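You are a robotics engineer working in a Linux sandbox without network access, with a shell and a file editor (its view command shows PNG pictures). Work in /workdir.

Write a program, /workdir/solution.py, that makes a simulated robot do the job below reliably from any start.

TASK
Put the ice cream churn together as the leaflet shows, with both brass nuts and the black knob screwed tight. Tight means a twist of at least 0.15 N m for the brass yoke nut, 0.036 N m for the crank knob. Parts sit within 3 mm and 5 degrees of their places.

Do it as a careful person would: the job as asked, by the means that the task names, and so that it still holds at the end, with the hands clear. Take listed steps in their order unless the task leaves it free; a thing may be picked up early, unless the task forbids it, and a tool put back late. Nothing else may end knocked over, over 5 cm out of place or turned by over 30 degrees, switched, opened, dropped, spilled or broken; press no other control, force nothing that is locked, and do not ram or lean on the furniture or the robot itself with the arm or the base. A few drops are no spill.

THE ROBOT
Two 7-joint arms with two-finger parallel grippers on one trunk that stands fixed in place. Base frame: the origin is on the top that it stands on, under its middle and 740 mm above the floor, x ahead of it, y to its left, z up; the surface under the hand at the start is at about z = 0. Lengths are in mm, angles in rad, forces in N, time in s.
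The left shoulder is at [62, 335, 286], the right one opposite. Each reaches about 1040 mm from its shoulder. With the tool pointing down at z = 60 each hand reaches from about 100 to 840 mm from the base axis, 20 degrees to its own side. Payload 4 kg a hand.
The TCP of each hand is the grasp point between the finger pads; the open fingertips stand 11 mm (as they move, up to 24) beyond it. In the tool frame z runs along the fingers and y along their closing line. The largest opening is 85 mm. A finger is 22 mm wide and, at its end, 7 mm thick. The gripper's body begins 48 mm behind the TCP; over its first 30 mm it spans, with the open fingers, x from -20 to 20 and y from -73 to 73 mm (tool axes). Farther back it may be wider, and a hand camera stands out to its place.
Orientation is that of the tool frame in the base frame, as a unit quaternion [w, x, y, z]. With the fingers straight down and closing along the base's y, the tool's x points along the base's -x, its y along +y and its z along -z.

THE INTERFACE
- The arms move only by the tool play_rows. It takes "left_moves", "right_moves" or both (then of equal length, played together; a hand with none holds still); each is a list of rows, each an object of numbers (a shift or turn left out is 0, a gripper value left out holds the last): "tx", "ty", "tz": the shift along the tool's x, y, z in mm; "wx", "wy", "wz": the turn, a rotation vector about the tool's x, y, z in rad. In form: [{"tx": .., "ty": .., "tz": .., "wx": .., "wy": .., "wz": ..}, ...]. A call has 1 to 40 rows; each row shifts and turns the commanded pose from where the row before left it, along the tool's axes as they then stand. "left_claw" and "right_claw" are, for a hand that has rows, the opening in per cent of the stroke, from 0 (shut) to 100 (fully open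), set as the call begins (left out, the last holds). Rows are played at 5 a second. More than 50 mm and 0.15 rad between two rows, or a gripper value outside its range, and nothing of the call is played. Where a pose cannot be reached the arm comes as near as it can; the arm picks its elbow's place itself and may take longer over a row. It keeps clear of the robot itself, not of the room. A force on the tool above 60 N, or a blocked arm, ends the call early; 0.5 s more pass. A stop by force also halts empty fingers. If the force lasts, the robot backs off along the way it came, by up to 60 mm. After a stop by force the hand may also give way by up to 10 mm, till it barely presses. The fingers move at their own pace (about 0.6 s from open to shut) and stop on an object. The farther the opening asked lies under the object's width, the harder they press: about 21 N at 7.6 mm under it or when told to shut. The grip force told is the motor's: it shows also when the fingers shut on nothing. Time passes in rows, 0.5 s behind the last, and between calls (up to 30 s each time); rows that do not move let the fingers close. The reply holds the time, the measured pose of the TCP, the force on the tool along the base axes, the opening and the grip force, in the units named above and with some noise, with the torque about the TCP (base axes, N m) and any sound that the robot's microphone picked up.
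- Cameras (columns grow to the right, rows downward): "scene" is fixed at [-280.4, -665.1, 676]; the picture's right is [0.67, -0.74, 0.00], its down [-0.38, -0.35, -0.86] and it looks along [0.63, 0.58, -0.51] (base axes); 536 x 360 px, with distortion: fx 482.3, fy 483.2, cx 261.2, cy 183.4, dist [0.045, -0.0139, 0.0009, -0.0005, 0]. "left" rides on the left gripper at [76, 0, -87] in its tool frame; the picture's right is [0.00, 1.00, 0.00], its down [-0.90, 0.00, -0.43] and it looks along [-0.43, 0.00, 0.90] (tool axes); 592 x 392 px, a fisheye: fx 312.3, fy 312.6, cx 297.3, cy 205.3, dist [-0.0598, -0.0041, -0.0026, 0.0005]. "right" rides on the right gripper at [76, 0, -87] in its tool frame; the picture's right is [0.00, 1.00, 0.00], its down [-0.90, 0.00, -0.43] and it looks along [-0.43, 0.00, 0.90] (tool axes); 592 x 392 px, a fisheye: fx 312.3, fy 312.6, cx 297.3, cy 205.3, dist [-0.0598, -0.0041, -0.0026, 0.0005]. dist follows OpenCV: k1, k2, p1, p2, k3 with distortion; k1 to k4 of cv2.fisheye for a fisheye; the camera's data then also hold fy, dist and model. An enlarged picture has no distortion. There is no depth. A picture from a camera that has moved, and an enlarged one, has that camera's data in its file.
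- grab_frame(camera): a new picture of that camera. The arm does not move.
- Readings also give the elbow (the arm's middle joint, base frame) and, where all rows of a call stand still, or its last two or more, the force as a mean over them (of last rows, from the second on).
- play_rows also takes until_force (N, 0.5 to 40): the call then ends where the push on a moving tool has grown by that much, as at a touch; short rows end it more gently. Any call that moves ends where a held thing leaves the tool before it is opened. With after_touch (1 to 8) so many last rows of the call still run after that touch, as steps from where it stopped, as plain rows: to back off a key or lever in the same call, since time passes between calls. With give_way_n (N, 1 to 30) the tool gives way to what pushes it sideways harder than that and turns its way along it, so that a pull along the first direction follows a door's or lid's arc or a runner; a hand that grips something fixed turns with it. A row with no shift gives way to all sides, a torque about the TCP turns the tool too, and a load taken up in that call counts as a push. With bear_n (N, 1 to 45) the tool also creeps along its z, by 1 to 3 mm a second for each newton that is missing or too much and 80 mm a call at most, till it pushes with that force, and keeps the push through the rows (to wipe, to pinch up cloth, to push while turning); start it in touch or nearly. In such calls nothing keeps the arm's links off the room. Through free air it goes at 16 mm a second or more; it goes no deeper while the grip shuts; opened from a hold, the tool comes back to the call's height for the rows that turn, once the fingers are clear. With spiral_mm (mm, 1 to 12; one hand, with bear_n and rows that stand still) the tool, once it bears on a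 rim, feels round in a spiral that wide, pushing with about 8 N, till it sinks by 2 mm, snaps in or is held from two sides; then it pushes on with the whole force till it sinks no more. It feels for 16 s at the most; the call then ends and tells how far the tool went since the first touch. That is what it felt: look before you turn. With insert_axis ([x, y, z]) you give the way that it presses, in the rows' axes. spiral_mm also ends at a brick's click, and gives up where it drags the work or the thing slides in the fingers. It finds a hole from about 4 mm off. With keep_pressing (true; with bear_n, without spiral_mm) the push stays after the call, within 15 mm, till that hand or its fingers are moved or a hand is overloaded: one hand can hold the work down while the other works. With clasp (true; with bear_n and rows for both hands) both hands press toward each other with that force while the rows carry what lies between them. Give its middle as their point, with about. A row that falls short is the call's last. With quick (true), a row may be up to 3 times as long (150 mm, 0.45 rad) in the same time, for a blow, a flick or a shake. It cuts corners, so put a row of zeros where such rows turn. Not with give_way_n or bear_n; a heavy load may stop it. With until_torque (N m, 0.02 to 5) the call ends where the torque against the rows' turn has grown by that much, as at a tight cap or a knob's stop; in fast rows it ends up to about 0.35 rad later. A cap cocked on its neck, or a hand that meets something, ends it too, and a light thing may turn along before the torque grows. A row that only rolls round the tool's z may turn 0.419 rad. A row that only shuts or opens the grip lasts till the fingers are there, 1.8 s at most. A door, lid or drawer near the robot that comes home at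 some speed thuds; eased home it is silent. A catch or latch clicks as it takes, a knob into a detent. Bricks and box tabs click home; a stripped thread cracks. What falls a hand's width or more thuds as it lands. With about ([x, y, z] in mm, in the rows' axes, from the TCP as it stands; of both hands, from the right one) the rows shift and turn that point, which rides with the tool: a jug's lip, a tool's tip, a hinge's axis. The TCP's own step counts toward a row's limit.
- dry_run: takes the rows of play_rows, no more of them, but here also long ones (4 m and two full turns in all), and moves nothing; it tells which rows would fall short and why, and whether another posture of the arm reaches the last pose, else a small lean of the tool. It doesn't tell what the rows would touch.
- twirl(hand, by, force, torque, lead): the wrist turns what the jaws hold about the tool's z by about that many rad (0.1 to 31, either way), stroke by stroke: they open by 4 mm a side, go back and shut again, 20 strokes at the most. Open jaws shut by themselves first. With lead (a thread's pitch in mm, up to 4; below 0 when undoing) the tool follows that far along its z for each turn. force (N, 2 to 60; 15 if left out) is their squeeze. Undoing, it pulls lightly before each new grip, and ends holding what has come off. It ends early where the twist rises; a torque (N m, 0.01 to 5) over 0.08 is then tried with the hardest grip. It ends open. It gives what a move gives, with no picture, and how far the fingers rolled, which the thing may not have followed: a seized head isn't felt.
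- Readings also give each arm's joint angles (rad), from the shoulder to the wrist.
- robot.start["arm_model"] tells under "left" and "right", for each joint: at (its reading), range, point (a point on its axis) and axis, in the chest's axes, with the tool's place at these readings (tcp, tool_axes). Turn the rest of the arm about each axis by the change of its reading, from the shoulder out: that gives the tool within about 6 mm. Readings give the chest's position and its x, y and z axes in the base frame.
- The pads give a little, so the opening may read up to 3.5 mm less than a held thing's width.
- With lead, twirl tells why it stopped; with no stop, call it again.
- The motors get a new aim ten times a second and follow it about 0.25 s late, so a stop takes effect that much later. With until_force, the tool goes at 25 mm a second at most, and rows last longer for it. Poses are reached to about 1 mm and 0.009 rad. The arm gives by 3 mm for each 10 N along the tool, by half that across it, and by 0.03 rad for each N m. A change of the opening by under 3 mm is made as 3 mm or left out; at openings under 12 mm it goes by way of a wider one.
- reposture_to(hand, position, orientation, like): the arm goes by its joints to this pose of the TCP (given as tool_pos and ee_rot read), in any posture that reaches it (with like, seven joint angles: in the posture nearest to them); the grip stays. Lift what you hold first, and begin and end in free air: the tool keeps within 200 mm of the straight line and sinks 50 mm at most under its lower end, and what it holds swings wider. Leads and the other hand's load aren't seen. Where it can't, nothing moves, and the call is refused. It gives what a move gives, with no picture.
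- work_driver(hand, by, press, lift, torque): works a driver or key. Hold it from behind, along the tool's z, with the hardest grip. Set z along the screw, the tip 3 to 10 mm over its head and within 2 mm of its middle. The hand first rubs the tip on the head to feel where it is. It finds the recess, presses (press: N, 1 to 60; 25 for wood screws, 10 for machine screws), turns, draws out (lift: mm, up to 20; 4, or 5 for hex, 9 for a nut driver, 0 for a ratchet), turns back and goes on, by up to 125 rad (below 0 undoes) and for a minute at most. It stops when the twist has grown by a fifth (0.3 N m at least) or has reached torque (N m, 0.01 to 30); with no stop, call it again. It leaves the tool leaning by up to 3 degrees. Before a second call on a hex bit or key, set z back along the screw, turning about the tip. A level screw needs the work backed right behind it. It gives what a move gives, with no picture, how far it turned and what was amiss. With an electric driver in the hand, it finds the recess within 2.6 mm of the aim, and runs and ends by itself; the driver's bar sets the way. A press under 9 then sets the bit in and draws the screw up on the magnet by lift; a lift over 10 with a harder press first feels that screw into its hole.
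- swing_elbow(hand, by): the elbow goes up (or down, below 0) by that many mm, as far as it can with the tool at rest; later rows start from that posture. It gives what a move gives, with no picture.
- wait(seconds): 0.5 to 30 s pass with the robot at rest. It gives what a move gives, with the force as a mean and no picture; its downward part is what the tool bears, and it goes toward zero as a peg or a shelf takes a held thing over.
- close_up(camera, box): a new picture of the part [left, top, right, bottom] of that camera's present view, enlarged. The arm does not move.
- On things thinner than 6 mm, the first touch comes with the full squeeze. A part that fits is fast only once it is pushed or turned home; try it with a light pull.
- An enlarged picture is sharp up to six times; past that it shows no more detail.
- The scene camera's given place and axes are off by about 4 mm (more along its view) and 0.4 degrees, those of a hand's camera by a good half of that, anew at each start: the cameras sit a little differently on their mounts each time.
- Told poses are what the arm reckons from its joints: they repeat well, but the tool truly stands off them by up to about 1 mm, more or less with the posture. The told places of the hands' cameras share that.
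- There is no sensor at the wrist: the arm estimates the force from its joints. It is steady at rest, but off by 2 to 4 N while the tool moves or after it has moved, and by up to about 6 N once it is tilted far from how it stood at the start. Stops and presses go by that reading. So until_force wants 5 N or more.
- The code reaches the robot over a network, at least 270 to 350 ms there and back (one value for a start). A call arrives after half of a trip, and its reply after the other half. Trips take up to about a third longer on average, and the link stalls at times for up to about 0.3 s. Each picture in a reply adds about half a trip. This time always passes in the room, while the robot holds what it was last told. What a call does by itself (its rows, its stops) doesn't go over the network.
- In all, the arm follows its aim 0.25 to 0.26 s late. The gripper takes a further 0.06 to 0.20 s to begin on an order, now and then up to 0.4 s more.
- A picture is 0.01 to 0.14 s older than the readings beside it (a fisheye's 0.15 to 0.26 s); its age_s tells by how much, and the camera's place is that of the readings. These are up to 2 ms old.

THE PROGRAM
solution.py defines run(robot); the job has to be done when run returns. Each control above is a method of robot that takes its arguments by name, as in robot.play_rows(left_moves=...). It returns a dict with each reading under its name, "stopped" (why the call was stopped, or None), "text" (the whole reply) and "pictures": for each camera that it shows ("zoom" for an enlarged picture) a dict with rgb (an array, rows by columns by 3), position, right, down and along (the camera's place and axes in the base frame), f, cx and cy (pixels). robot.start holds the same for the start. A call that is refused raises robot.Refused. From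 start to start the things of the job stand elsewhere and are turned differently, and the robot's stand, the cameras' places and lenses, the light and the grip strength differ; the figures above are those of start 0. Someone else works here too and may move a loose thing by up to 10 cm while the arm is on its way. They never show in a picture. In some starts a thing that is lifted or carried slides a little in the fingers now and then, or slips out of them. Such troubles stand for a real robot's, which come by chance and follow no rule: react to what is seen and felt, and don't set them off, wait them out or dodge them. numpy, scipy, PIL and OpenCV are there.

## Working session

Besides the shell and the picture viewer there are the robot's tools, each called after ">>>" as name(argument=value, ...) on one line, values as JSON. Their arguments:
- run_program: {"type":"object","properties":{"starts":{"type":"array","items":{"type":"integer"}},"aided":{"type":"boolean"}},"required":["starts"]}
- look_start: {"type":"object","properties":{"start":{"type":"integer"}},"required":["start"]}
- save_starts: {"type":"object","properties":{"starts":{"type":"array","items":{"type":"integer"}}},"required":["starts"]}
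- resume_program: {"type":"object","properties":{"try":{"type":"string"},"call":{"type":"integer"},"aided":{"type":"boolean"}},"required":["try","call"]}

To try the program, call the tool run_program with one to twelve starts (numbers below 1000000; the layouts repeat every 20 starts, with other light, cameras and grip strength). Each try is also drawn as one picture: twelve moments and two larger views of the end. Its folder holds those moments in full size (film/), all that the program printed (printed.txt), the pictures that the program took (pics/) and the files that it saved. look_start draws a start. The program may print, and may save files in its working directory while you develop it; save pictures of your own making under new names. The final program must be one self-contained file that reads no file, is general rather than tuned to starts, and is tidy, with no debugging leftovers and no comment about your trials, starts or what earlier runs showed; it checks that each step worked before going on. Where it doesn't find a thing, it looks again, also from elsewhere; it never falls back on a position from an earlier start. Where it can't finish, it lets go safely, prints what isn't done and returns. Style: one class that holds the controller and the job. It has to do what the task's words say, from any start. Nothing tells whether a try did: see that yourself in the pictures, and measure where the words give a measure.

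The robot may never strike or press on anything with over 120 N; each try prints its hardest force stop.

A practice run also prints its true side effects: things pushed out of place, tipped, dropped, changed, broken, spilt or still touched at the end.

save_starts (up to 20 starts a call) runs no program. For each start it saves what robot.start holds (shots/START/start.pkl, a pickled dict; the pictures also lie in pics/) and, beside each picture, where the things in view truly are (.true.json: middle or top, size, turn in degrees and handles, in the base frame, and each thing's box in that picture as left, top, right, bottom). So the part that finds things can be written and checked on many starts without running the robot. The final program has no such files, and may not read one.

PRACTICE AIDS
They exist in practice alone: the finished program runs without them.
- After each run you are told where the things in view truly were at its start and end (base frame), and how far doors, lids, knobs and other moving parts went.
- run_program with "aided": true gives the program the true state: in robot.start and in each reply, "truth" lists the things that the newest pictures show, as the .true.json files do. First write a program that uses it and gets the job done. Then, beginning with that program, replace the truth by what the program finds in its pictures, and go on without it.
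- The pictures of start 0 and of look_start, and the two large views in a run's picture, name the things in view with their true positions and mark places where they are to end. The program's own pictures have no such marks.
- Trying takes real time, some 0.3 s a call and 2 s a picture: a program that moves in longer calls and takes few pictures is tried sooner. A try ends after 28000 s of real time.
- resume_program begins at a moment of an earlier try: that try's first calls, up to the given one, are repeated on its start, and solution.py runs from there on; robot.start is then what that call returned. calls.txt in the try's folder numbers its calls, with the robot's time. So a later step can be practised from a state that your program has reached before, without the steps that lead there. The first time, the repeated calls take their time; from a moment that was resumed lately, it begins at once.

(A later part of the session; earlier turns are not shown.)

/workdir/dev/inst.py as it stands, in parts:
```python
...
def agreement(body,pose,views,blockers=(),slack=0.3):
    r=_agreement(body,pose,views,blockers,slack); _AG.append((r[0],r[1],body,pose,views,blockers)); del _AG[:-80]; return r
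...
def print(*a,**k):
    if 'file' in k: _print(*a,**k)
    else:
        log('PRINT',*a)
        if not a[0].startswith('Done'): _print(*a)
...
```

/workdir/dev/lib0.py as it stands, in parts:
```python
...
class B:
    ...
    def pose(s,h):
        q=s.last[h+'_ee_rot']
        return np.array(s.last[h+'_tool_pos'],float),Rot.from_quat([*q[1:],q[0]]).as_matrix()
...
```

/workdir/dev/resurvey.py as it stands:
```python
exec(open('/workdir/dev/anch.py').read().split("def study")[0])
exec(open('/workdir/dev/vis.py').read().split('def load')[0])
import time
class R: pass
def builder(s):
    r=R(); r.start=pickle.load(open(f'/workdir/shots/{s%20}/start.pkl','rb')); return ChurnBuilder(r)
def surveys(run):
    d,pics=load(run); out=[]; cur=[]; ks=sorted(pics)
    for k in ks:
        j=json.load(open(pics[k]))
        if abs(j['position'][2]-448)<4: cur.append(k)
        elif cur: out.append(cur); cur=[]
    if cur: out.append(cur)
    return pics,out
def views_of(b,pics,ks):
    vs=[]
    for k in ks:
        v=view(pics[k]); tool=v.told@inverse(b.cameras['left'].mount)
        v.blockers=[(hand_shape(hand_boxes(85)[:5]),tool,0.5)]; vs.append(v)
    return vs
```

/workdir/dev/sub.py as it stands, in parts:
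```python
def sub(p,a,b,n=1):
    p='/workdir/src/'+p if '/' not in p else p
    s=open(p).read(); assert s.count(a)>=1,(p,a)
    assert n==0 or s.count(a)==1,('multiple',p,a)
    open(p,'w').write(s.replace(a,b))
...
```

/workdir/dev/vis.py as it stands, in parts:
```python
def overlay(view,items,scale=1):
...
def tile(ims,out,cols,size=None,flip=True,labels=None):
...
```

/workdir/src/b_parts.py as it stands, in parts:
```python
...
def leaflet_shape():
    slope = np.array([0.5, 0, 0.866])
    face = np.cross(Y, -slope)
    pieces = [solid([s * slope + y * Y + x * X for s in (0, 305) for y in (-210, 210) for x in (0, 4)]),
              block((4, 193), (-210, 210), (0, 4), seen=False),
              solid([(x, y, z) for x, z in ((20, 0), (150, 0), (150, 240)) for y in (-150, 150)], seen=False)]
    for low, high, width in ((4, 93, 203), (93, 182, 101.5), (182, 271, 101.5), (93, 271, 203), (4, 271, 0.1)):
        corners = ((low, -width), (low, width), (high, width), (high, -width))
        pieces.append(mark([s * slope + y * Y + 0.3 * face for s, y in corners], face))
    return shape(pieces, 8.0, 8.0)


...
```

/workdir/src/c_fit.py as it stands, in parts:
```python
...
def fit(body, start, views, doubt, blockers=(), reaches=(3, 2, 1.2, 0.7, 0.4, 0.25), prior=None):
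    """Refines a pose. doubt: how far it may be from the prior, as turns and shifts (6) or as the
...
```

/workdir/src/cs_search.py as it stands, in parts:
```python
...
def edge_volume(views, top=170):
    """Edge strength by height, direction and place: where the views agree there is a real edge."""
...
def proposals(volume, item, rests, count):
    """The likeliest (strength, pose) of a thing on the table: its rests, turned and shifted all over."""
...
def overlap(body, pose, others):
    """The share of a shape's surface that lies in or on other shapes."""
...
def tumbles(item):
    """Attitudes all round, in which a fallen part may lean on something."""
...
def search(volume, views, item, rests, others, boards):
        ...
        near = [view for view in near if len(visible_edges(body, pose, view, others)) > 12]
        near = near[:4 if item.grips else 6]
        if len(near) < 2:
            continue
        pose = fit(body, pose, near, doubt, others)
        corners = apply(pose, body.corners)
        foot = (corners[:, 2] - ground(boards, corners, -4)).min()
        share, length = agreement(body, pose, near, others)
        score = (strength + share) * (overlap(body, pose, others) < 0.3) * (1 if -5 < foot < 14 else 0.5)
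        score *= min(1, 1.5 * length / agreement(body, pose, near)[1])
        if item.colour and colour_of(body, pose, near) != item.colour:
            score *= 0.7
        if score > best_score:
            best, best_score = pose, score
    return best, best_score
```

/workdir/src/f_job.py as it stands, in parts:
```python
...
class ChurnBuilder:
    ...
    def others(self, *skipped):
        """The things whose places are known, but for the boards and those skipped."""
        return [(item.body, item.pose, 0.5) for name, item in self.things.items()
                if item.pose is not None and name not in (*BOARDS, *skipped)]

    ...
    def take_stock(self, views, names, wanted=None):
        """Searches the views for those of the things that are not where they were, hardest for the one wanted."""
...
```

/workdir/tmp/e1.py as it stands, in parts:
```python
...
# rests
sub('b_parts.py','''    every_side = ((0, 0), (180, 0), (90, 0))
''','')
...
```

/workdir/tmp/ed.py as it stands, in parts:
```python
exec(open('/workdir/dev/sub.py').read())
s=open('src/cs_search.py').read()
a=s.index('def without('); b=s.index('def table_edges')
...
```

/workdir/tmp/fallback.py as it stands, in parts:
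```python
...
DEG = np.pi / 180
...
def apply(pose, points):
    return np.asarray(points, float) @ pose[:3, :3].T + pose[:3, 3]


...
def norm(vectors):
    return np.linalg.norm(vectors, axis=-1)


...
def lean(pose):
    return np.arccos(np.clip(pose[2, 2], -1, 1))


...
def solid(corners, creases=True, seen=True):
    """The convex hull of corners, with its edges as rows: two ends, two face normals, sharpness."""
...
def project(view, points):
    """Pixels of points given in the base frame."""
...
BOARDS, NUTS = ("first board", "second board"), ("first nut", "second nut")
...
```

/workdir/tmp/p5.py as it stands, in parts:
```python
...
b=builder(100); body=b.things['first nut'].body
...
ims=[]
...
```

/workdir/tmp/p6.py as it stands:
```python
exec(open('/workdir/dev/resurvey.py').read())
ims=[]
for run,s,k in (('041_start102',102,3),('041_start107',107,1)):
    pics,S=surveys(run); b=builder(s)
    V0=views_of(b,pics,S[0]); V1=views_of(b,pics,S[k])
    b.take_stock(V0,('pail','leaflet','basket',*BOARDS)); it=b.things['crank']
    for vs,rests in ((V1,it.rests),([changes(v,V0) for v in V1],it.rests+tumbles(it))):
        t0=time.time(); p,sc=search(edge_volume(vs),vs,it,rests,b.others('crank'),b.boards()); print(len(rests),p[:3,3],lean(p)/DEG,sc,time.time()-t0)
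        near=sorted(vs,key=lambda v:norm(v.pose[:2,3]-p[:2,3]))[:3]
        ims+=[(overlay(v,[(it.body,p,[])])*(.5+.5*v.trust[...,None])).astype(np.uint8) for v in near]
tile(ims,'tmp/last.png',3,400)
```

View /workdir/tmp/last.png

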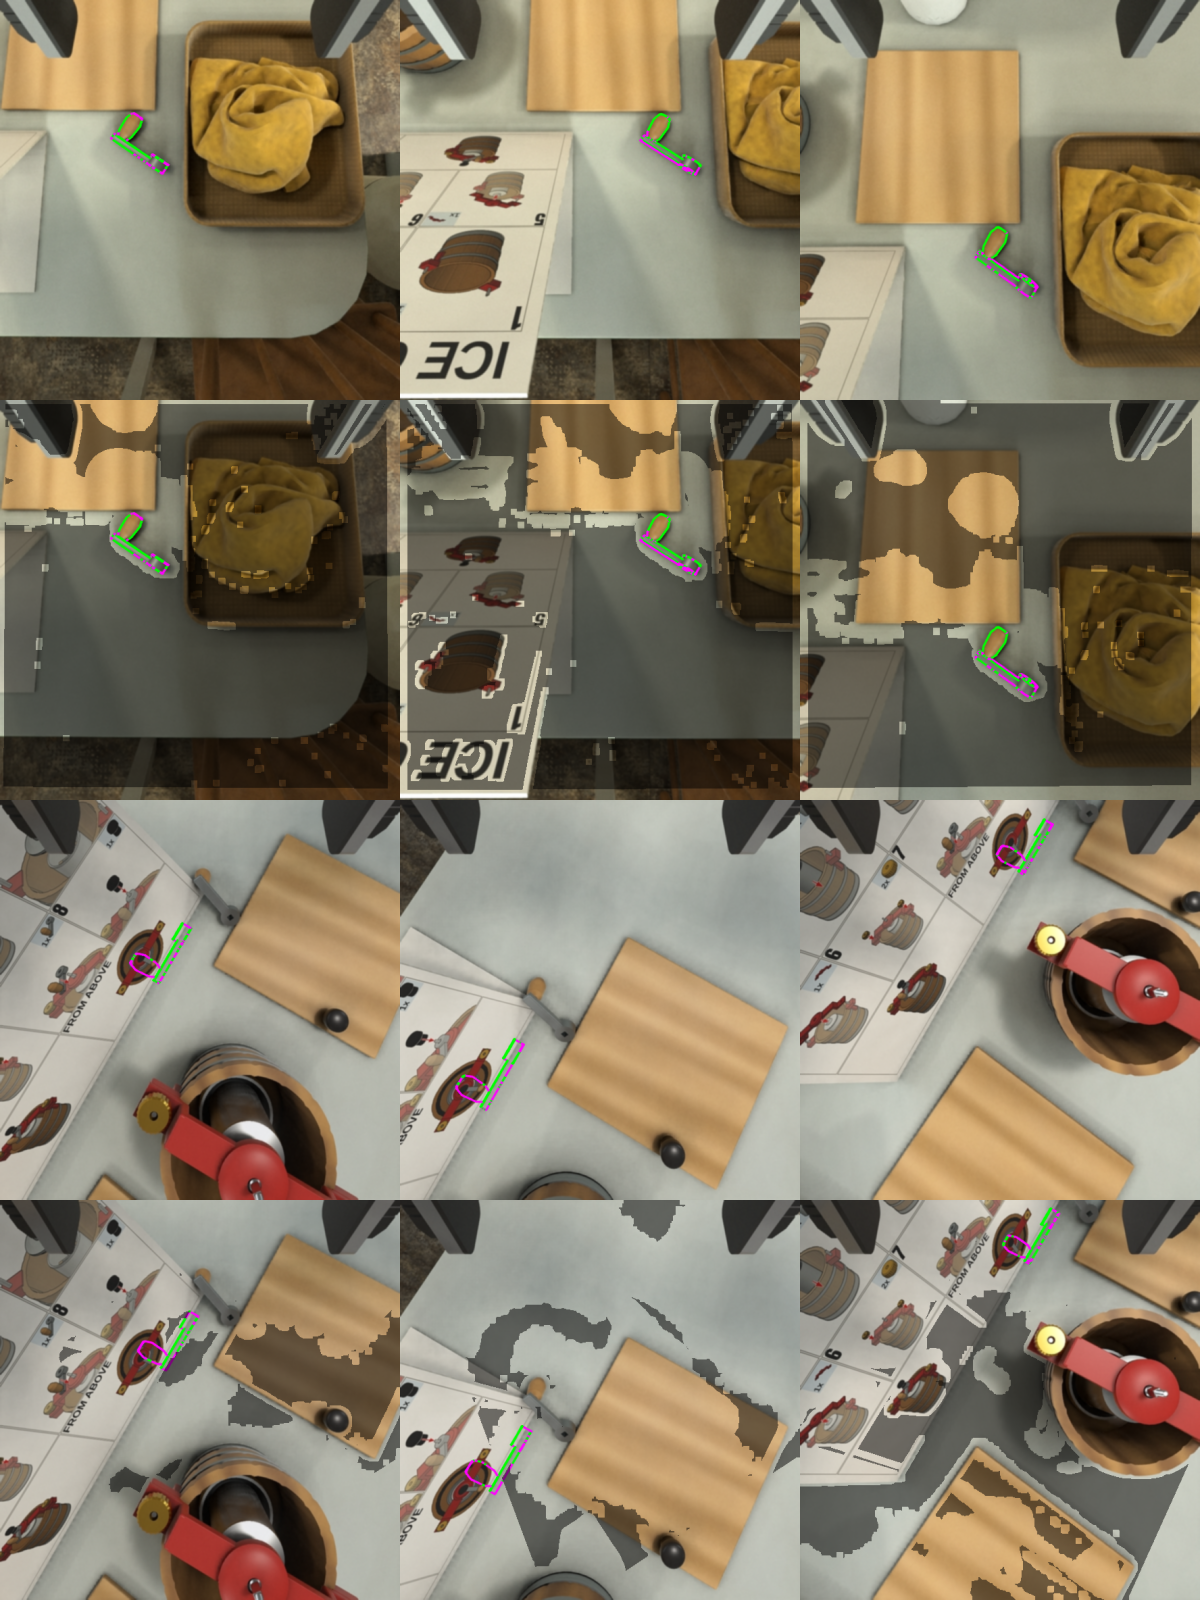

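```bash
cd /workdir && python3 - <<'E'
exec(open('/workdir/dev/sub.py').read())
sub('b_parts.py','solid([(x, y, z) for x, z in ((20, 0), (150, 0), (150, 240)) for y in (-150, 150)], seen=False)]','solid([(x, y, z) for x, z in ((5, 0), (150, 0), (150, 250)) for y in (-205, 205)], seen=False)]')
E
dev/build.sh; sed -i "s/(('041_start102',102,3),/(/; s/107,1))/107,1),)/" tmp/p6.py; python3 tmp/p6.py; cat src/e_plan.py
```

```text
1959 solution.py
20 [508.52 -85.86  11.04] 84.55531725411736 0.8285734786749835 16.91866397857666
106 [ 508.5  -103.32   12.08] 84.66557937467128 0.7607225145000133 55.160030364990234
# ---------------------------------------------------------------- room for the hand, and grips

BOX_SLACK = np.array([1.5, 1.5, 2.5, 3, 6, 8, 8, 8, 8, 12])
SPARE, RUN_UP, CEILING, WIDE_OPEN = 16.0, 35.0, 222.0, 85.0


@cache
def hand_corners(opening):
    """The corners of the hand's boxes, box by box."""
    corners = np.array([list(product(*box.T)) for box in hand_boxes(opening)])
    return np.concatenate([corners, corners * (1, -1, 1)], 1)


def hand_shape(boxes, grain=500):
    return shape([block(box[:, 0], side * box[:, 1], box[:, 2], creases=False)
                  for box in boxes for side in (-1, 1)], 500, grain)


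def ground(boards, points, margin=2.0):
    """The height of the table, or of a board, under the points."""
    on_board = np.zeros(points.shape[:-1], bool)
    for pose in boards:
        on_board |= (np.abs(apply(inverse(pose), points)[..., :2]) < np.array([110, 100]) + margin).all(-1)
    return on_board * BOARD_TOP


def clearance(scene, tool, opening, load=None):
    """The room in mm that a hand and its load (points in the tool frame) have to spare."""
    corners = apply(tool, hand_corners(opening))
    if ((corners[..., 2] - ground(scene.boards, corners)).min(1) < BOX_SLACK).any():
        return -10.0
    room = (box_gaps(hand_boxes(opening), tool, scene.columns) - BOX_SLACK).min()
    if load is not None and room > -1:
        room = min(room, scene.tree.query(apply(tool, load), distance_upper_bound=40)[0].min() - 3)
    return min(room, 30.0)


def least_room(scene, tools, opening, load=None):
    return min(clearance(scene, tool, opening, load) for tool in tools)


def lowest(tool, opening, load=None):
    low = apply(tool, hand_corners(opening))[..., 2].min()
    return low if load is None else min(low, apply(tool, load)[:, 2].min())


def raised(tool, level, opening, load, way=Z):
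    return shift(way * max(0, level - lowest(tool, opening, load))) @ tool


def ways_up(scene, tool, opening, load, way, heights):
    """Paths from a pose to travelling height: straight and, for a leaning tool, straightening it."""
    yield [tool, raised(tool, CEILING, opening, load, way)]
    for height in heights[1:] if tool[2, 2] > -0.98 else ():
        bend = shift(way * height) @ tool
        top = raised(turn(swing_between(tool[:3, 2], -Z), bend[:3, 3]) @ bend, CEILING, opening, load, way)
        if least_room(scene, between(bend, top, 20), opening, load) > 3:
            yield [tool, bend, top]
            return


def ways_out(scene, arm, tool, opening, load):
    """The room above a pose in the freest direction that the arm can follow, and the paths that way."""
    ways = [Z] + [Z + 0.35 * compass(angle) for angle in np.arange(8) * np.pi / 4]
    if tool[2, 2] < -0.6:
        ways.insert(1, tool[:3, 2] / tool[2, 2])
    heights = np.arange(12, max(13, CEILING + 10 - lowest(tool, opening, load)), 22)
    room, best = -np.inf, []
    for way in ways:
        gap = least_room(scene, [shift(way * height) @ tool for height in heights], opening, load)
        if gap > room + 1.5:
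            paths = ways_up(scene, tool, opening, load, way, heights)
            if paths := [path for path in paths if np.isfinite(strain(arm, path[1:])).all()]:
                room, best = gap, paths
        if room > 2:
            break
    return room, best


def way_across(scene, arm, start, goal, opening, load, long_way):
    """The lowest free path between the tops of two ways out, bowed away from the shoulder; None if there is none."""
    for level in CEILING + np.arange(0, 200, 25):
        up, down = (raised(pose, level, opening, load) for pose in (start, goal))
        path = np.array([up, *between(up, down, long_way=long_way)])
        spokes = path[:, :2, 3] - arm.shoulder[:2]
        least = np.minimum(np.linspace(*norm(spokes[[0, -1]]), len(path)), 450)
        path[:, :2, 3] += unit(spokes) * np.maximum(0, least - norm(spokes))[:, None]
        if all(lowest(pose, opening, load) > CEILING - 5 and clearance(scene, pose, opening, load) > 3
               for pose in path[1:]):
            return list(path)
    return None


def crowding(room):
    """What it costs to have only this much room."""
    return max(0.0, 1 - room / 8) ** 2 * 2 if room >= 0 else np.inf


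def strain(arm, tools):
    """What it costs an arm to reach each of the poses."""
    room = postures(arm, tools)[1].max(1)
    return np.where(room > 0.05, 5 * np.maximum(0, 0.35 - room), np.inf)


def cheapest_first(options, further_cost):
    """Yields (cost, option) from such pairs by rising cost, with a further cost reckoned only as needed."""
    heap = [(cost, False, k, option) for k, (cost, option) in enumerate(options) if np.isfinite(cost)]
    heapq.heapify(heap)
    while heap:
        cost, complete, k, option = heapq.heappop(heap)
        if complete:
            yield cost, option
        elif np.isfinite(cost := cost + further_cost(option)):
            heapq.heappush(heap, (cost, True, k, option))


def pad_places(site, pitch):
    """The ways to lay the pads on a grip at this pitch, best first: (cost, tool pose about the grip's axis)."""
    stretch = np.linspace(site.low, site.high, 40)
    length = site.high - site.low
    places = {}
    heights = np.linspace(site.high, site.low, int(length / 10) + 3)
    for height, bite in product(heights, (1, 2.5, 4, 6, 8, 10, 14, 20, 28)):
        aside, depth = np.sin(pitch) * (stretch - height), np.cos(pitch) * (stretch - height) + bite
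        on_pad = (np.abs(aside) < 10) & (depth > 1) & (depth < 34)
        covered = on_pad.mean() * length
        if covered > 3.5 and (abs(pitch) > 0.6 or site.crosswise or height - bite * np.cos(pitch) > 1.5):
            cost = 2 * max(0, 1 - covered / min(length, 18)) + abs(aside[on_pad].mean()) / 12
            cost += max(0, 1 - depth[on_pad].mean() / 10) + bite / 200
            tool = pointing_down((0, 0, height), 0, pitch) @ shift(0, 0, bite - fingertip(site.width))
            places[tuple(np.round(tool[:3, 3] / 1.5))] = cost, tool
    return sorted(places.values(), key=lambda place: place[0])


def fits_fingers(body, site, tool):
    """Whether the fingers can come round a part and shut on it, the tool's pose being in its frame."""
    trials = ((site.width + 4, 0), (site.width + SPARE / 2, 0), (site.width + SPARE / 2, RUN_UP / 2))
    return all(box_gaps(hand_boxes(opening), tool @ shift(0, 0, -back), body.cloud.T).min() > 0.7
               for opening, back in trials)


def approaches(item):
    """The sides from which to take hold of a part where it lies, from above or aslant."""
    for site, pitch in product(item.grips, np.arange(-165, 181, 15) * DEG):
        up = (item.pose @ site.axes)[2, :3]
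        places, level = pad_places(site, pitch), np.arctan2(up[0], -up[1])
        ways = level + np.arange(0, 360, 15) * DEG if site.ways is None else np.array(site.ways) * DEG
        for way in ways if places else ():
            spin = site.axes @ turn(Z * (way - np.pi / 2))
            tool = item.pose @ spin @ places[0][1]
            if tool[2, 2] < -0.4 and abs(tool[2, 1]) < 0.6:
                yield Record(site=site, pitch=pitch, spin=spin, places=places, tool=tool, grasp=None,
                             cost=0.6 * (1 + tool[2, 2]) + 3 * abs(tool[2, 1]))


def best_grasp(scene, item, approach):
    """The firmest grasp from this side that the part and its surroundings leave room for."""
    site, best = approach.site, Record(cost=np.inf)
    for (cost, place), spare in product(approach.places, (SPARE, SPARE / 2)):
        cost, tool, room = cost + (spare < SPARE), item.pose @ approach.spin @ place, np.inf
        for opening, back in ((site.width, 0), (site.width + spare, 0), (site.width + spare, RUN_UP)):
            if cost + crowding(room) < best.cost:
                room = min(room, clearance(scene, tool @ shift(0, 0, -back), opening))
        if cost + crowding(room) < best.cost and fits_fingers(item.body, site, approach.spin @ place):
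            best = Record(cost=cost + crowding(room), site=site, place=place, tool=approach.spin @ place,
                          opening=site.width + spare)
    return best


def set_down_poses(item, site, held, origin):
    """How a part held at this pose in the tool frame can be let go of over the table: (cost, its pose).
    Best so that it ends upright, else nearer to that than at its origin, else only somewhere roomier."""
    axes = [side * unit(axis) for axis in held[:2, :3] * (1, 1, 0) if norm(axis) > 0.2 for side in (1, -1)]
    tilts = (item.steady / 2, item.steady, 76 * DEG, 90 * DEG, 105 * DEG)
    for attitude in (np.eye(4), origin, *(turn(axis * tilt) for axis, tilt in product(axes, tilts) if tilt)):
        rise, tilt = -attitude[2, :3] @ held[2, :3], lean(attitude)
        if rise > -0.05:
            pose = resting(item.body, attitude)
            heights = apply(pose @ inverse(held), hand_corners(site.width + SPARE))[..., 2].min(1)
            drop = max(0, (BOX_SLACK - heights).max() + 2)
            cost, middle = 2 * tilt / (item.steady + 0.01), apply(pose, item.body.centre)[2]
            if cost > 2:
                cost = 5 + tilt + middle / 12 + 15 * (tilt > lean(origin) - 0.4)
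            if drop < 2 + item.body.radius / 2 and (middle < 45 or tilt == 0):
                yield cost + drop / 4 + 2 * (1 - rise) ** 2, shift(0, 0, drop) @ pose
```

View /workdir/tmp/last.png

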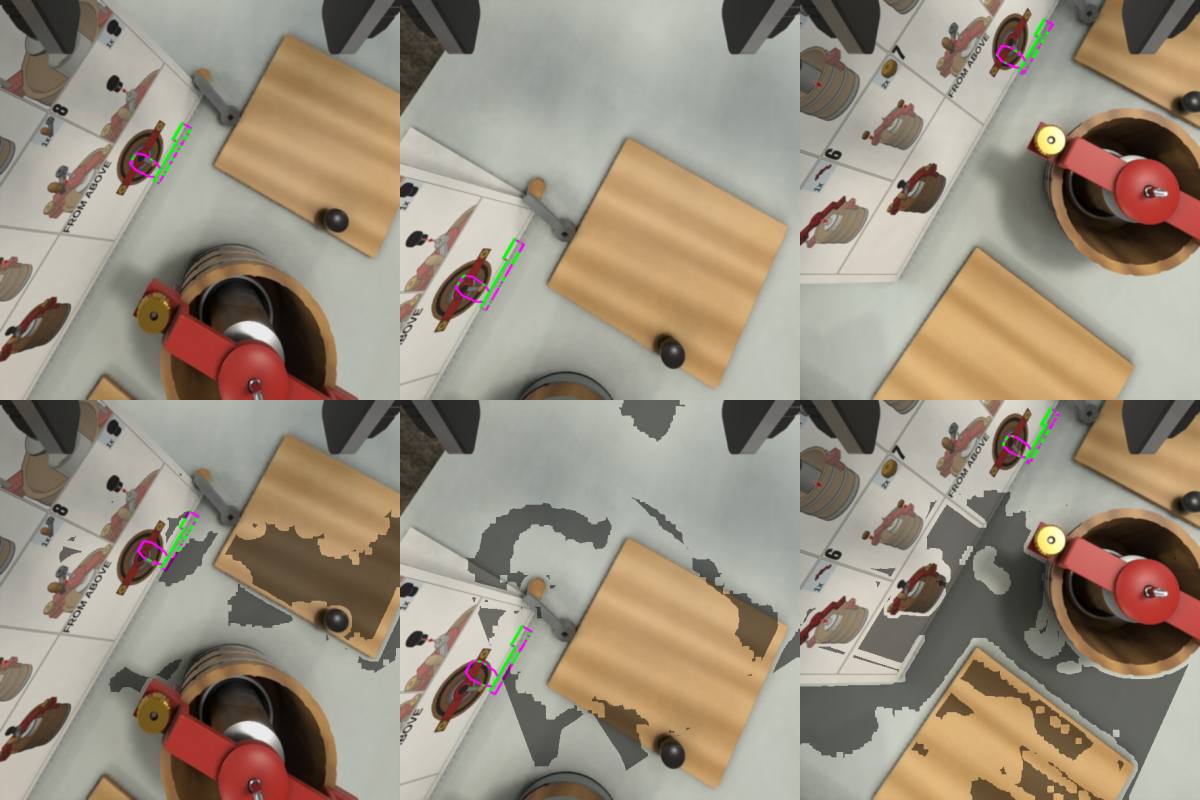

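```bash
cd /workdir && cat > tmp/p9.py <<'E'
exec(open('/workdir/dev/resurvey.py').read())
pics,S=surveys('041_start107'); b=builder(107)
V0=views_of(b,pics,S[0]); V1=views_of(b,pics,S[1])
b.take_stock(V0,('pail','leaflet','basket',*BOARDS)); it=b.things['crank']; print(b.things['leaflet'].pose)
vol=edge_volume(V1); oth=b.others('crank')
pr=proposals(vol,it,it.rests+tumbles(it),4000); ims=[]
k=0
for i,(st,p) in enumerate(pr):
    m=apply(p,it.body.centre)
    if i<3 or (norm(m[:2]-(504,-160))<30 and (k:=k+1)<9):
        near=sorted(V1,key=lambda v:norm(v.pose[:2,3]-m[:2]))[:4]
        q=fit(it.body,p,near,(0.15,0.15,0.15,4,4,5),oth); ag=agreement(it.body,q,near,oth)
        print(i,round(st,2),m.round(),round(lean(q)/DEG),'ov',round(overlap(it.body,q,oth),2),np.round(ag,2),round(agreement(it.body,q,near)[1]))
        if i>=3:
            for v in near[:2]:
                u=project(v,m[None])[0].astype(int); ims.append(cv2.resize(overlay(v,[(it.body,q,[])])[max(0,u[1]-60):u[1]+60,max(0,u[0]-60):u[0]+60],(300,300)))
tile(ims,'tmp/last.png',4,300)
E
python3 tmp/p9.py
```

```text
[[  1.    -0.01   0.   522.46]
 [  0.01   1.    -0.    57.75]
 [ -0.     0.     1.     0.07]
 [  0.     0.     0.     1.  ]]
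0 0.23 [556. 221.  16.] 100 ov 1.0 [0. 0.] 1213
1 0.23 [ 450. -109.   14.] 87 ov 0.0 [   0.29 1400.54] 1401
2 0.22 [556. 197.  16.] 100 ov 1.0 [0. 0.] 1222
22 0.21 [ 502. -151.   18.] 147 ov 0.01 [   0.55 1040.73] 1041
25 0.21 [ 496. -139.   34.] 31 ov 0.0 [  0.39 963.23] 963
58 0.2 [ 506. -143.   10.] 152 ov 0.09 [  0.38 995.87] 1029
117 0.19 [ 502. -147.   17.] 153 ov 0.01 [   0.43 1025.31] 1037
119 0.19 [ 494. -141.   39.] 16 ov 0.0 [  0.35 941.91] 942
141 0.19 [ 498. -139.   36.] 20 ov 0.0 [  0.39 950.23] 950
204 0.19 [ 484. -147.   16.] 94 ov 0.0 [   0.4  1231.48] 1231
229 0.18 [ 484. -147.   24.] 91 ov 0.0 [   0.29 1025.49] 1025
```

View /workdir/tmp/last.png

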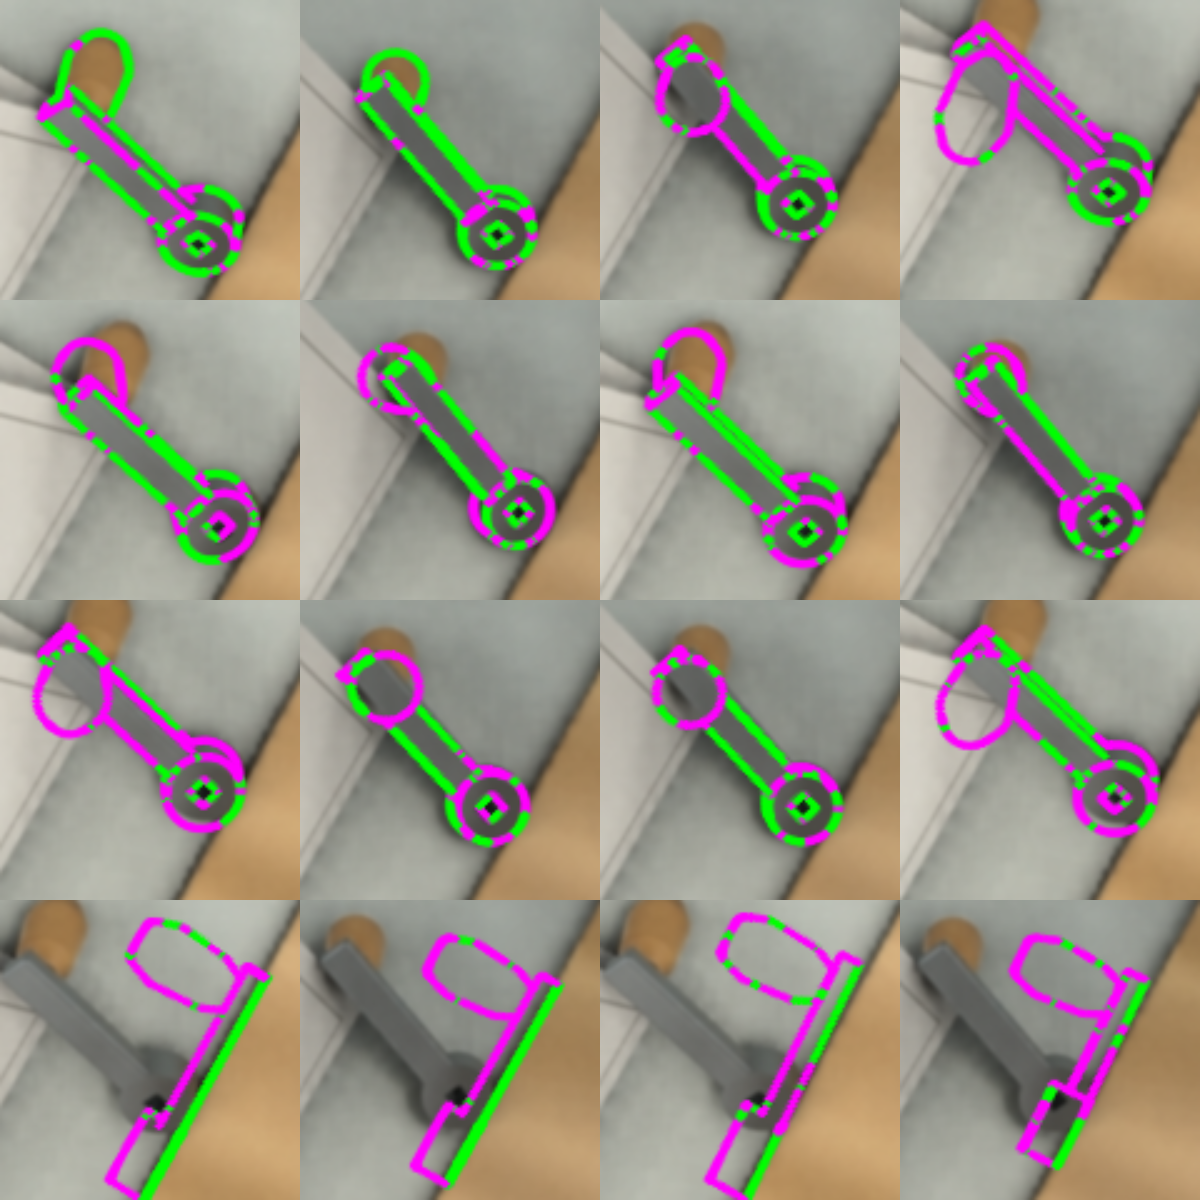

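```bash
cd /workdir && python3 - <<'E'
exec(open('/workdir/dev/sub.py').read())
sub('cs_search.py','''        score = (strength + share) * (overlap(body, pose, others) < 0.3) * (1 if -5 < foot < 14 else 0.5)
''','''        score = (strength + share) * min(1, 1.15 - 3 * overlap(body, pose, others)) * (1 if -5 < foot < 14 else 0.5)
''')
E
dev/build.sh; python3 tmp/p6.py; dev/build.sh dev/inst.py dev/stress.py
```

```text
1959 solution.py
20 [507.65 -73.1   22.41] 84.2791315251117 0.5623886873040496 14.064748525619507
106 [508.64 -81.46  11.24] 84.66694706598273 0.6991308902525759 51.660375118255615
2183 solution.py
```

>>> run_program(starts=[40,42,44,45,47,49], aided=true)

```text
start 40: the program ran to its end; ended at 1452 s after 778 calls; force stops 0; side effects: none; picture: runs/042_start40/film.png
truly, at the start (base frame, mm): ice cream pail middle [293.0, -42.0, 72.0], turned 21.0 degrees; cream can middle [333.0, 259.0, 63.0], turned 179.0 degrees; ice cream dasher middle [355.0, 164.0, 92.0], turned -110.0 degrees; can cover middle [249.0, 254.0, 21.0], turned -36.0 degrees; churn yoke middle [396.0, -364.0, 23.0], turned 142.0 degrees; ice cream crank middle [446.0, -227.0, 12.0], turned -88.0 degrees; brass yoke nut middle [252.0, 160.0, 18.0], turned 9.0 degrees; brass yoke nut middle [250.0, -184.0, 18.0], turned 35.0 degrees; crank knob middle [237.0, -264.0, 24.0], turned -94.0 degrees; churn leaflet middle [565.0, -40.0, 133.0], turned -90.0 degrees; left churn board middle [311.0, 203.0, 5.0], turned -91.0 degrees; right churn board middle [296.0, -279.0, 5.0], turned -94.0 degrees
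truly, at the end (base frame, mm): ice cream pail middle [295.0, -43.0, 72.0], turned 19.0 degrees; cream can middle [300.0, -441.0, 54.0], turned 126.0 degrees; ice cream dasher middle [355.0, 163.0, 92.0], turned -110.0 degrees; can cover middle [261.0, 240.0, 21.0], turned -11.0 degrees; churn yoke middle [396.0, -364.0, 23.0], turned 142.0 degrees; ice cream crank middle [446.0, -227.0, 12.0], turned -88.0 degrees; brass yoke nut middle [252.0, 160.0, 18.0], turned 9.0 degrees; brass yoke nut middle [250.0, -184.0, 18.0], turned 35.0 degrees; crank knob middle [237.0, -264.0, 24.0], turned -94.0 degrees; right churn board middle [296.0, -279.0, 5.0], turned -94.0 degrees; churn leaflet middle [565.0, -40.0, 133.0], turned -90.0 degrees; small yellow t-shirt middle [433.0, 429.0, 38.0], its own corners (two of the hem, then the upper outer ends) [[433.0, 418.0, 27.0], [447.0, 436.0, 5.0], [374.0, 452.0, 5.0], [515.0, 470.0, 7.0]], the middle of its top edge [440.0, 491.0, 5.0], 18% lying open; ironing basket middle [430.0, 437.0, 23.0], turned 0.0 degrees
Setback: the can is no longer where it was.
Setback: there is no place to put the can down.
Setback: there is no place to put the can down.
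Setback: the can slipped out of the fingers.
option)):
                                    ~~~~~~~~~~~~^^^^^^^^
  File "solution.py", line 1581, in further_cost
    seat_costs[key] = next(self.seat_plans(plan.hand, name, grasp.site, held, scene), (np.inf,))[0]
                           ~~~~~~~~~~~~~~~^^^^^^^^^^^^^^^^^^^^^^^^^^^^^^^^^^^^^^^^^^
  File "solution.py", line 1654, in seat_plans
    seat, turns = self.seat(name)
                  ~~~~~~~~~^^^^^^
  File "solution.py", line 1646, in seat
    return pail @ shift(self.stud_sides[name] * STUD_X, 0, height), turns
                        ~~~~~~~~~~~~~~~^^^^^^
KeyError: 'second nut'

calls 778 clock 1450.9 real 957

start 42: the program ran to its end; ended at 883 s after 496 calls; force stops 0; side effects: none; picture: runs/042_start42/film.png
truly, at the start (base frame, mm): ice cream pail middle [248.0, 109.0, 72.0], turned -30.0 degrees; cream can middle [352.0, 421.0, 63.0], turned -28.0 degrees; ice cream dasher middle [315.0, 295.0, 92.0], turned -90.0 degrees; can cover middle [218.0, 405.0, 21.0], turned -80.0 degrees; churn yoke middle [304.0, -191.0, 27.0], turned 173.0 degrees; ice cream crank middle [316.0, -91.0, 30.0], turned -18.0 degrees; brass yoke nut middle [172.0, 300.0, 18.0], turned -83.0 degrees; brass yoke nut middle [240.0, -102.0, 18.0], turned -4.0 degrees; crank knob middle [163.0, -124.0, 24.0], turned 28.0 degrees; churn leaflet middle [489.0, 96.0, 133.0], turned -90.0 degrees; small yellow t-shirt middle [383.0, 580.0, 38.0], its own corners (two of the hem, then the upper outer ends) [[383.0, 568.0, 27.0], [397.0, 586.0, 5.0], [324.0, 602.0, 5.0], [465.0, 620.0, 7.0]], the middle of its top edge [390.0, 641.0, 5.0], 18% lying open; right churn board middle [255.0, -125.0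, 5.0], turned -90.0 degrees; ironing basket middle [380.0, 587.0, 23.0], turned 0.0 degrees; left churn board middle [255.0, 345.0, 5.0], turned -90.0 degrees
truly, at the end (base frame, mm): ice cream pail middle [248.0, 109.0, 72.0], turned -30.0 degrees; cream can middle [461.0, -281.0, 54.0], turned 4.0 degrees; ice cream dasher middle [460.0, 399.0, 83.0], turned -89.0 degrees; can cover middle [218.0, 405.0, 21.0], turned -80.0 degrees; churn yoke middle [304.0, -191.0, 27.0], turned 173.0 degrees; ice cream crank middle [316.0, -91.0, 30.0], turned -18.0 degrees; brass yoke nut middle [172.0, 300.0, 18.0], turned -83.0 degrees; brass yoke nut middle [240.0, -102.0, 18.0], turned -4.0 degrees; crank knob middle [163.0, -124.0, 24.0], turned 28.0 degrees; right churn board middle [255.0, -125.0, 5.0], turned -90.0 degrees; churn leaflet middle [490.0, 96.0, 133.0], turned -90.0 degrees; small yellow t-shirt middle [383.0, 580.0, 38.0], its own corners (two of the hem, then the upper outer ends) [[383.0, 568.0, 27.0], [397.0, 586.0, 5.0], [324.0, 602.0, 5.0], [465.0, 620.0, 7.0]], the middle of its top edge [390.0, 641.0, 5.0], 18% lying open; ironing basket middle [380.0, 587.0, 23.0], turned 0.0 degrees
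Setback: the left hand met something on its way.
Setback: no hand could get at the can.
(option)):
                                    ~~~~~~~~~~~~^^^^^^^^
  File "solution.py", line 1581, in further_cost
    seat_costs[key] = next(self.seat_plans(plan.hand, name, grasp.site, held, scene), (np.inf,))[0]
                           ~~~~~~~~~~~~~~~^^^^^^^^^^^^^^^^^^^^^^^^^^^^^^^^^^^^^^^^^^
  File "solution.py", line 1654, in seat_plans
    seat, turns = self.seat(name)
                  ~~~~~~~~~^^^^^^
  File "solution.py", line 1646, in seat
    return pail @ shift(self.stud_sides[name] * STUD_X, 0, height), turns
                        ~~~~~~~~~~~~~~~^^^^^^
KeyError: 'first nut'

calls 496 clock 881.9 real 621

start 44: the program ran to its end; ended at 415 s after 245 calls; force stops 0; side effects: none; picture: runs/042_start44/film.png
truly, at the start (base frame, mm): ice cream pail middle [258.0, 95.0, 72.0], turned 167.0 degrees; cream can middle [386.0, 436.0, 63.0], turned -73.0 degrees; ice cream dasher middle [335.0, 260.0, 92.0], turned 38.0 degrees; can cover middle [245.0, 410.0, 21.0], turned 113.0 degrees; churn yoke middle [329.0, -223.0, 27.0], turned -176.0 degrees; ice cream crank middle [389.0, -56.0, 30.0], turned 0.0 degrees; brass yoke nut middle [224.0, 261.0, 18.0], turned -107.0 degrees; brass yoke nut middle [218.0, -84.0, 18.0], turned -35.0 degrees; crank knob middle [310.0, -53.0, 24.0], turned 107.0 degrees; right churn board middle [305.0, -125.0, 5.0], turned -90.0 degrees; churn leaflet middle [567.0, 183.0, 133.0], turned -90.0 degrees; left churn board middle [305.0, 345.0, 5.0], turned -90.0 degrees
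truly, at the end (base frame, mm): ice cream pail middle [258.0, 95.0, 72.0], turned 167.0 degrees; cream can middle [386.0, 436.0, 63.0], turned -73.0 degrees; ice cream dasher middle [335.0, 260.0, 92.0], turned 38.0 degrees; can cover middle [245.0, 410.0, 21.0], turned 113.0 degrees; churn yoke middle [329.0, -223.0, 27.0], turned -176.0 degrees; ice cream crank middle [419.0, -227.0, 12.0], turned 28.0 degrees; brass yoke nut middle [224.0, 261.0, 18.0], turned -107.0 degrees; brass yoke nut middle [218.0, -84.0, 18.0], turned -35.0 degrees; crank knob middle [310.0, -53.0, 24.0], turned 107.0 degrees; right churn board middle [305.0, -125.0, 5.0], turned -90.0 degrees
Setback: the crank slipped out of the fingers.
 "solution.py", line 2061, in persist
    log('STEP',self.k,step.__name__,a); return ChurnBuilder.persist(self,step,*a,**k)
                                               ~~~~~~~~~~~~~~~~~~~~^^^^^^^^^^^^^^^^^^
  File "solution.py", line 1934, in persist
    step(*arguments)
    ~~~~^^^^^^^^^^^^
  File "solution.py", line 2068, in g
    try: r=f(self,*a,**k)
           ~^^^^^^^^^^^^^
  File "solution.py", line 1622, in set_down
    load, item = self.load, self.things[self.load.name]
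                                        ^^^^^^^^^^^^^^
AttributeError: 'NoneType' object has no attribute 'name'

calls 245 clock 415.2 real 358

start 45: the program ran to its end; ended at 443 s after 270 calls; force stops 0; side effects: none; picture: runs/042_start45/film.png
truly, at the start (base frame, mm): ice cream pail middle [305.0, 63.0, 72.0], turned 91.0 degrees; cream can middle [460.0, 370.0, 63.0], turned -22.0 degrees; ice cream dasher middle [468.0, 261.0, 92.0], turned 97.0 degrees; can cover middle [300.0, 319.0, 21.0], turned -169.0 degrees; churn yoke middle [357.0, -235.0, 27.0], turned 0.0 degrees; ice cream crank middle [458.0, -157.0, 30.0], turned 88.0 degrees; brass yoke nut middle [294.0, 254.0, 18.0], turned -10.0 degrees; brass yoke nut middle [365.0, -78.0, 18.0], turned 53.0 degrees; crank knob middle [267.0, -86.0, 24.0], turned 55.0 degrees; churn leaflet middle [615.0, 60.0, 133.0], turned -90.0 degrees; right churn board middle [355.0, -175.0, 5.0], turned -90.0 degrees; left churn board middle [368.0, 291.0, 5.0], turned -93.0 degrees; small yellow t-shirt middle [483.0, 529.0, 38.0], its own corners (two of the hem, then the upper outer ends) [[483.0, 518.0, 27.0], [497.0, 536.0, 5.0], [424.0, 552.0, 5.0], [565.0, 570.0, 7.0]], the middle of its top edge [490.0, 591.0, 5.0], 18% lying open; ironing basket middle [480.0, 537.0, 23.0], turned 0.0 degrees
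truly, at the end (base frame, mm): ice cream pail middle [305.0, 63.0, 72.0], turned 91.0 degrees; cream can middle [460.0, 370.0, 63.0], turned -22.0 degrees; ice cream dasher middle [468.0, 261.0, 92.0], turned 97.0 degrees; can cover middle [461.0, 120.0, 12.0], turned 140.0 degrees; churn yoke middle [357.0, -235.0, 27.0], turned 0.0 degrees; ice cream crank middle [458.0, -157.0, 30.0], turned 88.0 degrees; brass yoke nut middle [294.0, 255.0, 18.0], turned -9.0 degrees; brass yoke nut middle [365.0, -78.0, 18.0], turned 53.0 degrees; crank knob middle [267.0, -86.0, 24.0], turned 55.0 degrees; right churn board middle [355.0, -175.0, 5.0], turned -90.0 degrees; churn leaflet middle [615.0, 60.0, 133.0], turned -90.0 degrees; left churn board middle [368.0, 291.0, 5.0], turned -93.0 degrees
(option)):
                                    ~~~~~~~~~~~~^^^^^^^^
  File "solution.py", line 1581, in further_cost
    seat_costs[key] = next(self.seat_plans(plan.hand, name, grasp.site, held, scene), (np.inf,))[0]
                           ~~~~~~~~~~~~~~~^^^^^^^^^^^^^^^^^^^^^^^^^^^^^^^^^^^^^^^^^^
  File "solution.py", line 1654, in seat_plans
    seat, turns = self.seat(name)
                  ~~~~~~~~~^^^^^^
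  File "solution.py", line 1646, in seat
    return pail @ shift(self.stud_sides[name] * STUD_X, 0, height), turns
                        ~~~~~~~~~~~~~~~^^^^^^
KeyError: 'first nut'

calls 270 clock 442.1 real 377

start 47: the program ran to its end; ended at 5099 s after 2769 calls; force stops 0; side effects: ic frame was dropped, not set down; ic lid was dropped, not set down; ic can was dropped, not set down; picture: runs/042_start47/film.png
truly, at the start (base frame, mm): ice cream pail middle [366.0, 52.0, 72.0], turned -178.0 degrees; cream can middle [409.0, 375.0, 63.0], turned -153.0 degrees; ice cream dasher middle [380.0, 252.0, 92.0], turned 144.0 degrees; can cover middle [232.0, 357.0, 17.0], turned -23.0 degrees; churn yoke middle [401.0, -272.0, 23.0], turned 160.0 degrees; ice cream crank middle [464.0, -150.0, 30.0], turned 168.0 degrees; brass yoke nut middle [268.0, 236.0, 18.0], turned 159.0 degrees; brass yoke nut middle [376.0, -182.0, 18.0], turned -131.0 degrees; crank knob middle [313.0, -91.0, 24.0], turned -7.0 degrees; right churn board middle [355.0, -175.0, 5.0], turned -90.0 degrees; churn leaflet middle [615.0, 60.0, 133.0], turned -90.0 degrees; left churn board middle [357.0, 299.0, 5.0], turned -96.0 degrees
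truly, at the end (base frame, mm): ice cream pail middle [366.0, 52.0, 72.0], turned -178.0 degrees; cream can middle [301.0, -199.0, 63.0], turned 33.0 degrees; ice cream dasher middle [371.0, 353.0, 28.0], turned -170.0 degrees; can cover middle [219.0, -40.0, 12.0], turned -62.0 degrees; churn yoke middle [475.0, -385.0, 21.0], turned 171.0 degrees; ice cream crank middle [479.0, -122.0, 16.0], turned 151.0 degrees; brass yoke nut middle [266.0, 237.0, 18.0], turned 161.0 degrees; brass yoke nut middle [376.0, -181.0, 18.0], turned -131.0 degrees; crank knob middle [303.0, 5.0, 12.0], turned -144.0 degrees; right churn board middle [355.0, -174.0, 5.0], turned -90.0 degrees; left churn board middle [357.0, 299.0, 5.0], turned -96.0 degrees; churn leaflet middle [615.0, 60.0, 133.0], turned -90.0 degrees
Setback: no direct grip for the yoke.
Setback: no direct grip for the yoke.
Setback: no direct grip for the yoke.
Setback: no direct grip for the yoke.
Setback: no direct grip for the yoke.
Setback: no hand could get at the knob.
Setback: no hand could get at the knob.
Setback: no hand could get at the knob.
Setback: no hand could get at the knob.
Setback: no hand could get at the knob.
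['yoke FAIL', 'can ok', 'knob FAIL', 'cover ok']
calls 2769 clock 5098.8 real 2759

start 49: the program ran to its end; ended at 229 s after 130 calls; force stops 0; side effects: none; picture: runs/042_start49/film.png
truly, at the start (base frame, mm): ice cream pail middle [279.0, 62.0, 72.0], turned 156.0 degrees; cream can middle [370.0, 380.0, 63.0], turned -92.0 degrees; ice cream dasher middle [153.0, 233.0, 92.0], turned -157.0 degrees; can cover middle [192.0, 328.0, 21.0], turned -150.0 degrees; churn yoke middle [246.0, -287.0, 23.0], turned 173.0 degrees; ice cream crank middle [351.0, -80.0, 30.0], turned -173.0 degrees; brass yoke nut middle [268.0, 263.0, 18.0], turned 95.0 degrees; brass yoke nut middle [262.0, -174.0, 18.0], turned -41.0 degrees; crank knob middle [163.0, -211.0, 24.0], turned -69.0 degrees; churn leaflet middle [515.0, 60.0, 133.0], turned -90.0 degrees; left churn board middle [262.0, 291.0, 5.0], turned -93.0 degrees; right churn board middle [253.0, -180.0, 5.0], turned -88.0 degrees; small yellow t-shirt middle [383.0, 529.0, 38.0], its own corners (two of the hem, then the upper outer ends) [[383.0, 518.0, 27.0], [397.0, 536.0, 5.0], [324.0, 552.0, 5.0], [465.0, 570.0, 7.0]], the middle of its top edge [390.0, 591.0, 5.0], 18% lying open; ironing basket middle [380.0, 537.0, 23.0], turned 0.0 degrees
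truly, at the end (base frame, mm): ice cream pail middle [279.0, 62.0, 72.0], turned 156.0 degrees; cream can middle [370.0, 380.0, 63.0], turned -92.0 degrees; ice cream dasher middle [153.0, 233.0, 92.0], turned -157.0 degrees; can cover middle [192.0, 328.0, 21.0], turned -150.0 degrees; churn yoke middle [246.0, -287.0, 23.0], turned 173.0 degrees; ice cream crank middle [351.0, -80.0, 30.0], turned -173.0 degrees; brass yoke nut middle [268.0, 263.0, 18.0], turned 95.0 degrees; brass yoke nut middle [262.0, -174.0, 18.0], turned -41.0 degrees; crank knob middle [163.0, -211.0, 24.0], turned -69.0 degrees; right churn board middle [253.0, -180.0, 5.0], turned -88.0 degrees; small yellow t-shirt middle [383.0, 529.0, 38.0], its own corners (two of the hem, then the upper outer ends) [[383.0, 518.0, 27.0], [397.0, 536.0, 5.0], [324.0, 552.0, 5.0], [465.0, 570.0, 7.0]], the middle of its top edge [390.0, 591.0, 5.0], 18% lying open; churn leaflet middle [515.0, 60.0, 133.0], turned -90.0 degrees; ironing basket middle [380.0, 537.0, 23.0], turned 0.0 degrees
(option)):
                                    ~~~~~~~~~~~~^^^^^^^^
  File "solution.py", line 1581, in further_cost
    seat_costs[key] = next(self.seat_plans(plan.hand, name, grasp.site, held, scene), (np.inf,))[0]
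                           ~~~~~~~~~~~~~~~^^^^^^^^^^^^^^^^^^^^^^^^^^^^^^^^^^^^^^^^^^
  File "solution.py", line 1654, in seat_plans
    seat, turns = self.seat(name)
                  ~~~~~~~~~^^^^^^
  File "solution.py", line 1646, in seat
    return pail @ shift(self.stud_sides[name] * STUD_X, 0, height), turns
                        ~~~~~~~~~~~~~~~^^^^^^
KeyError: 'first nut'

calls 130 clock 227.7 real 299
```

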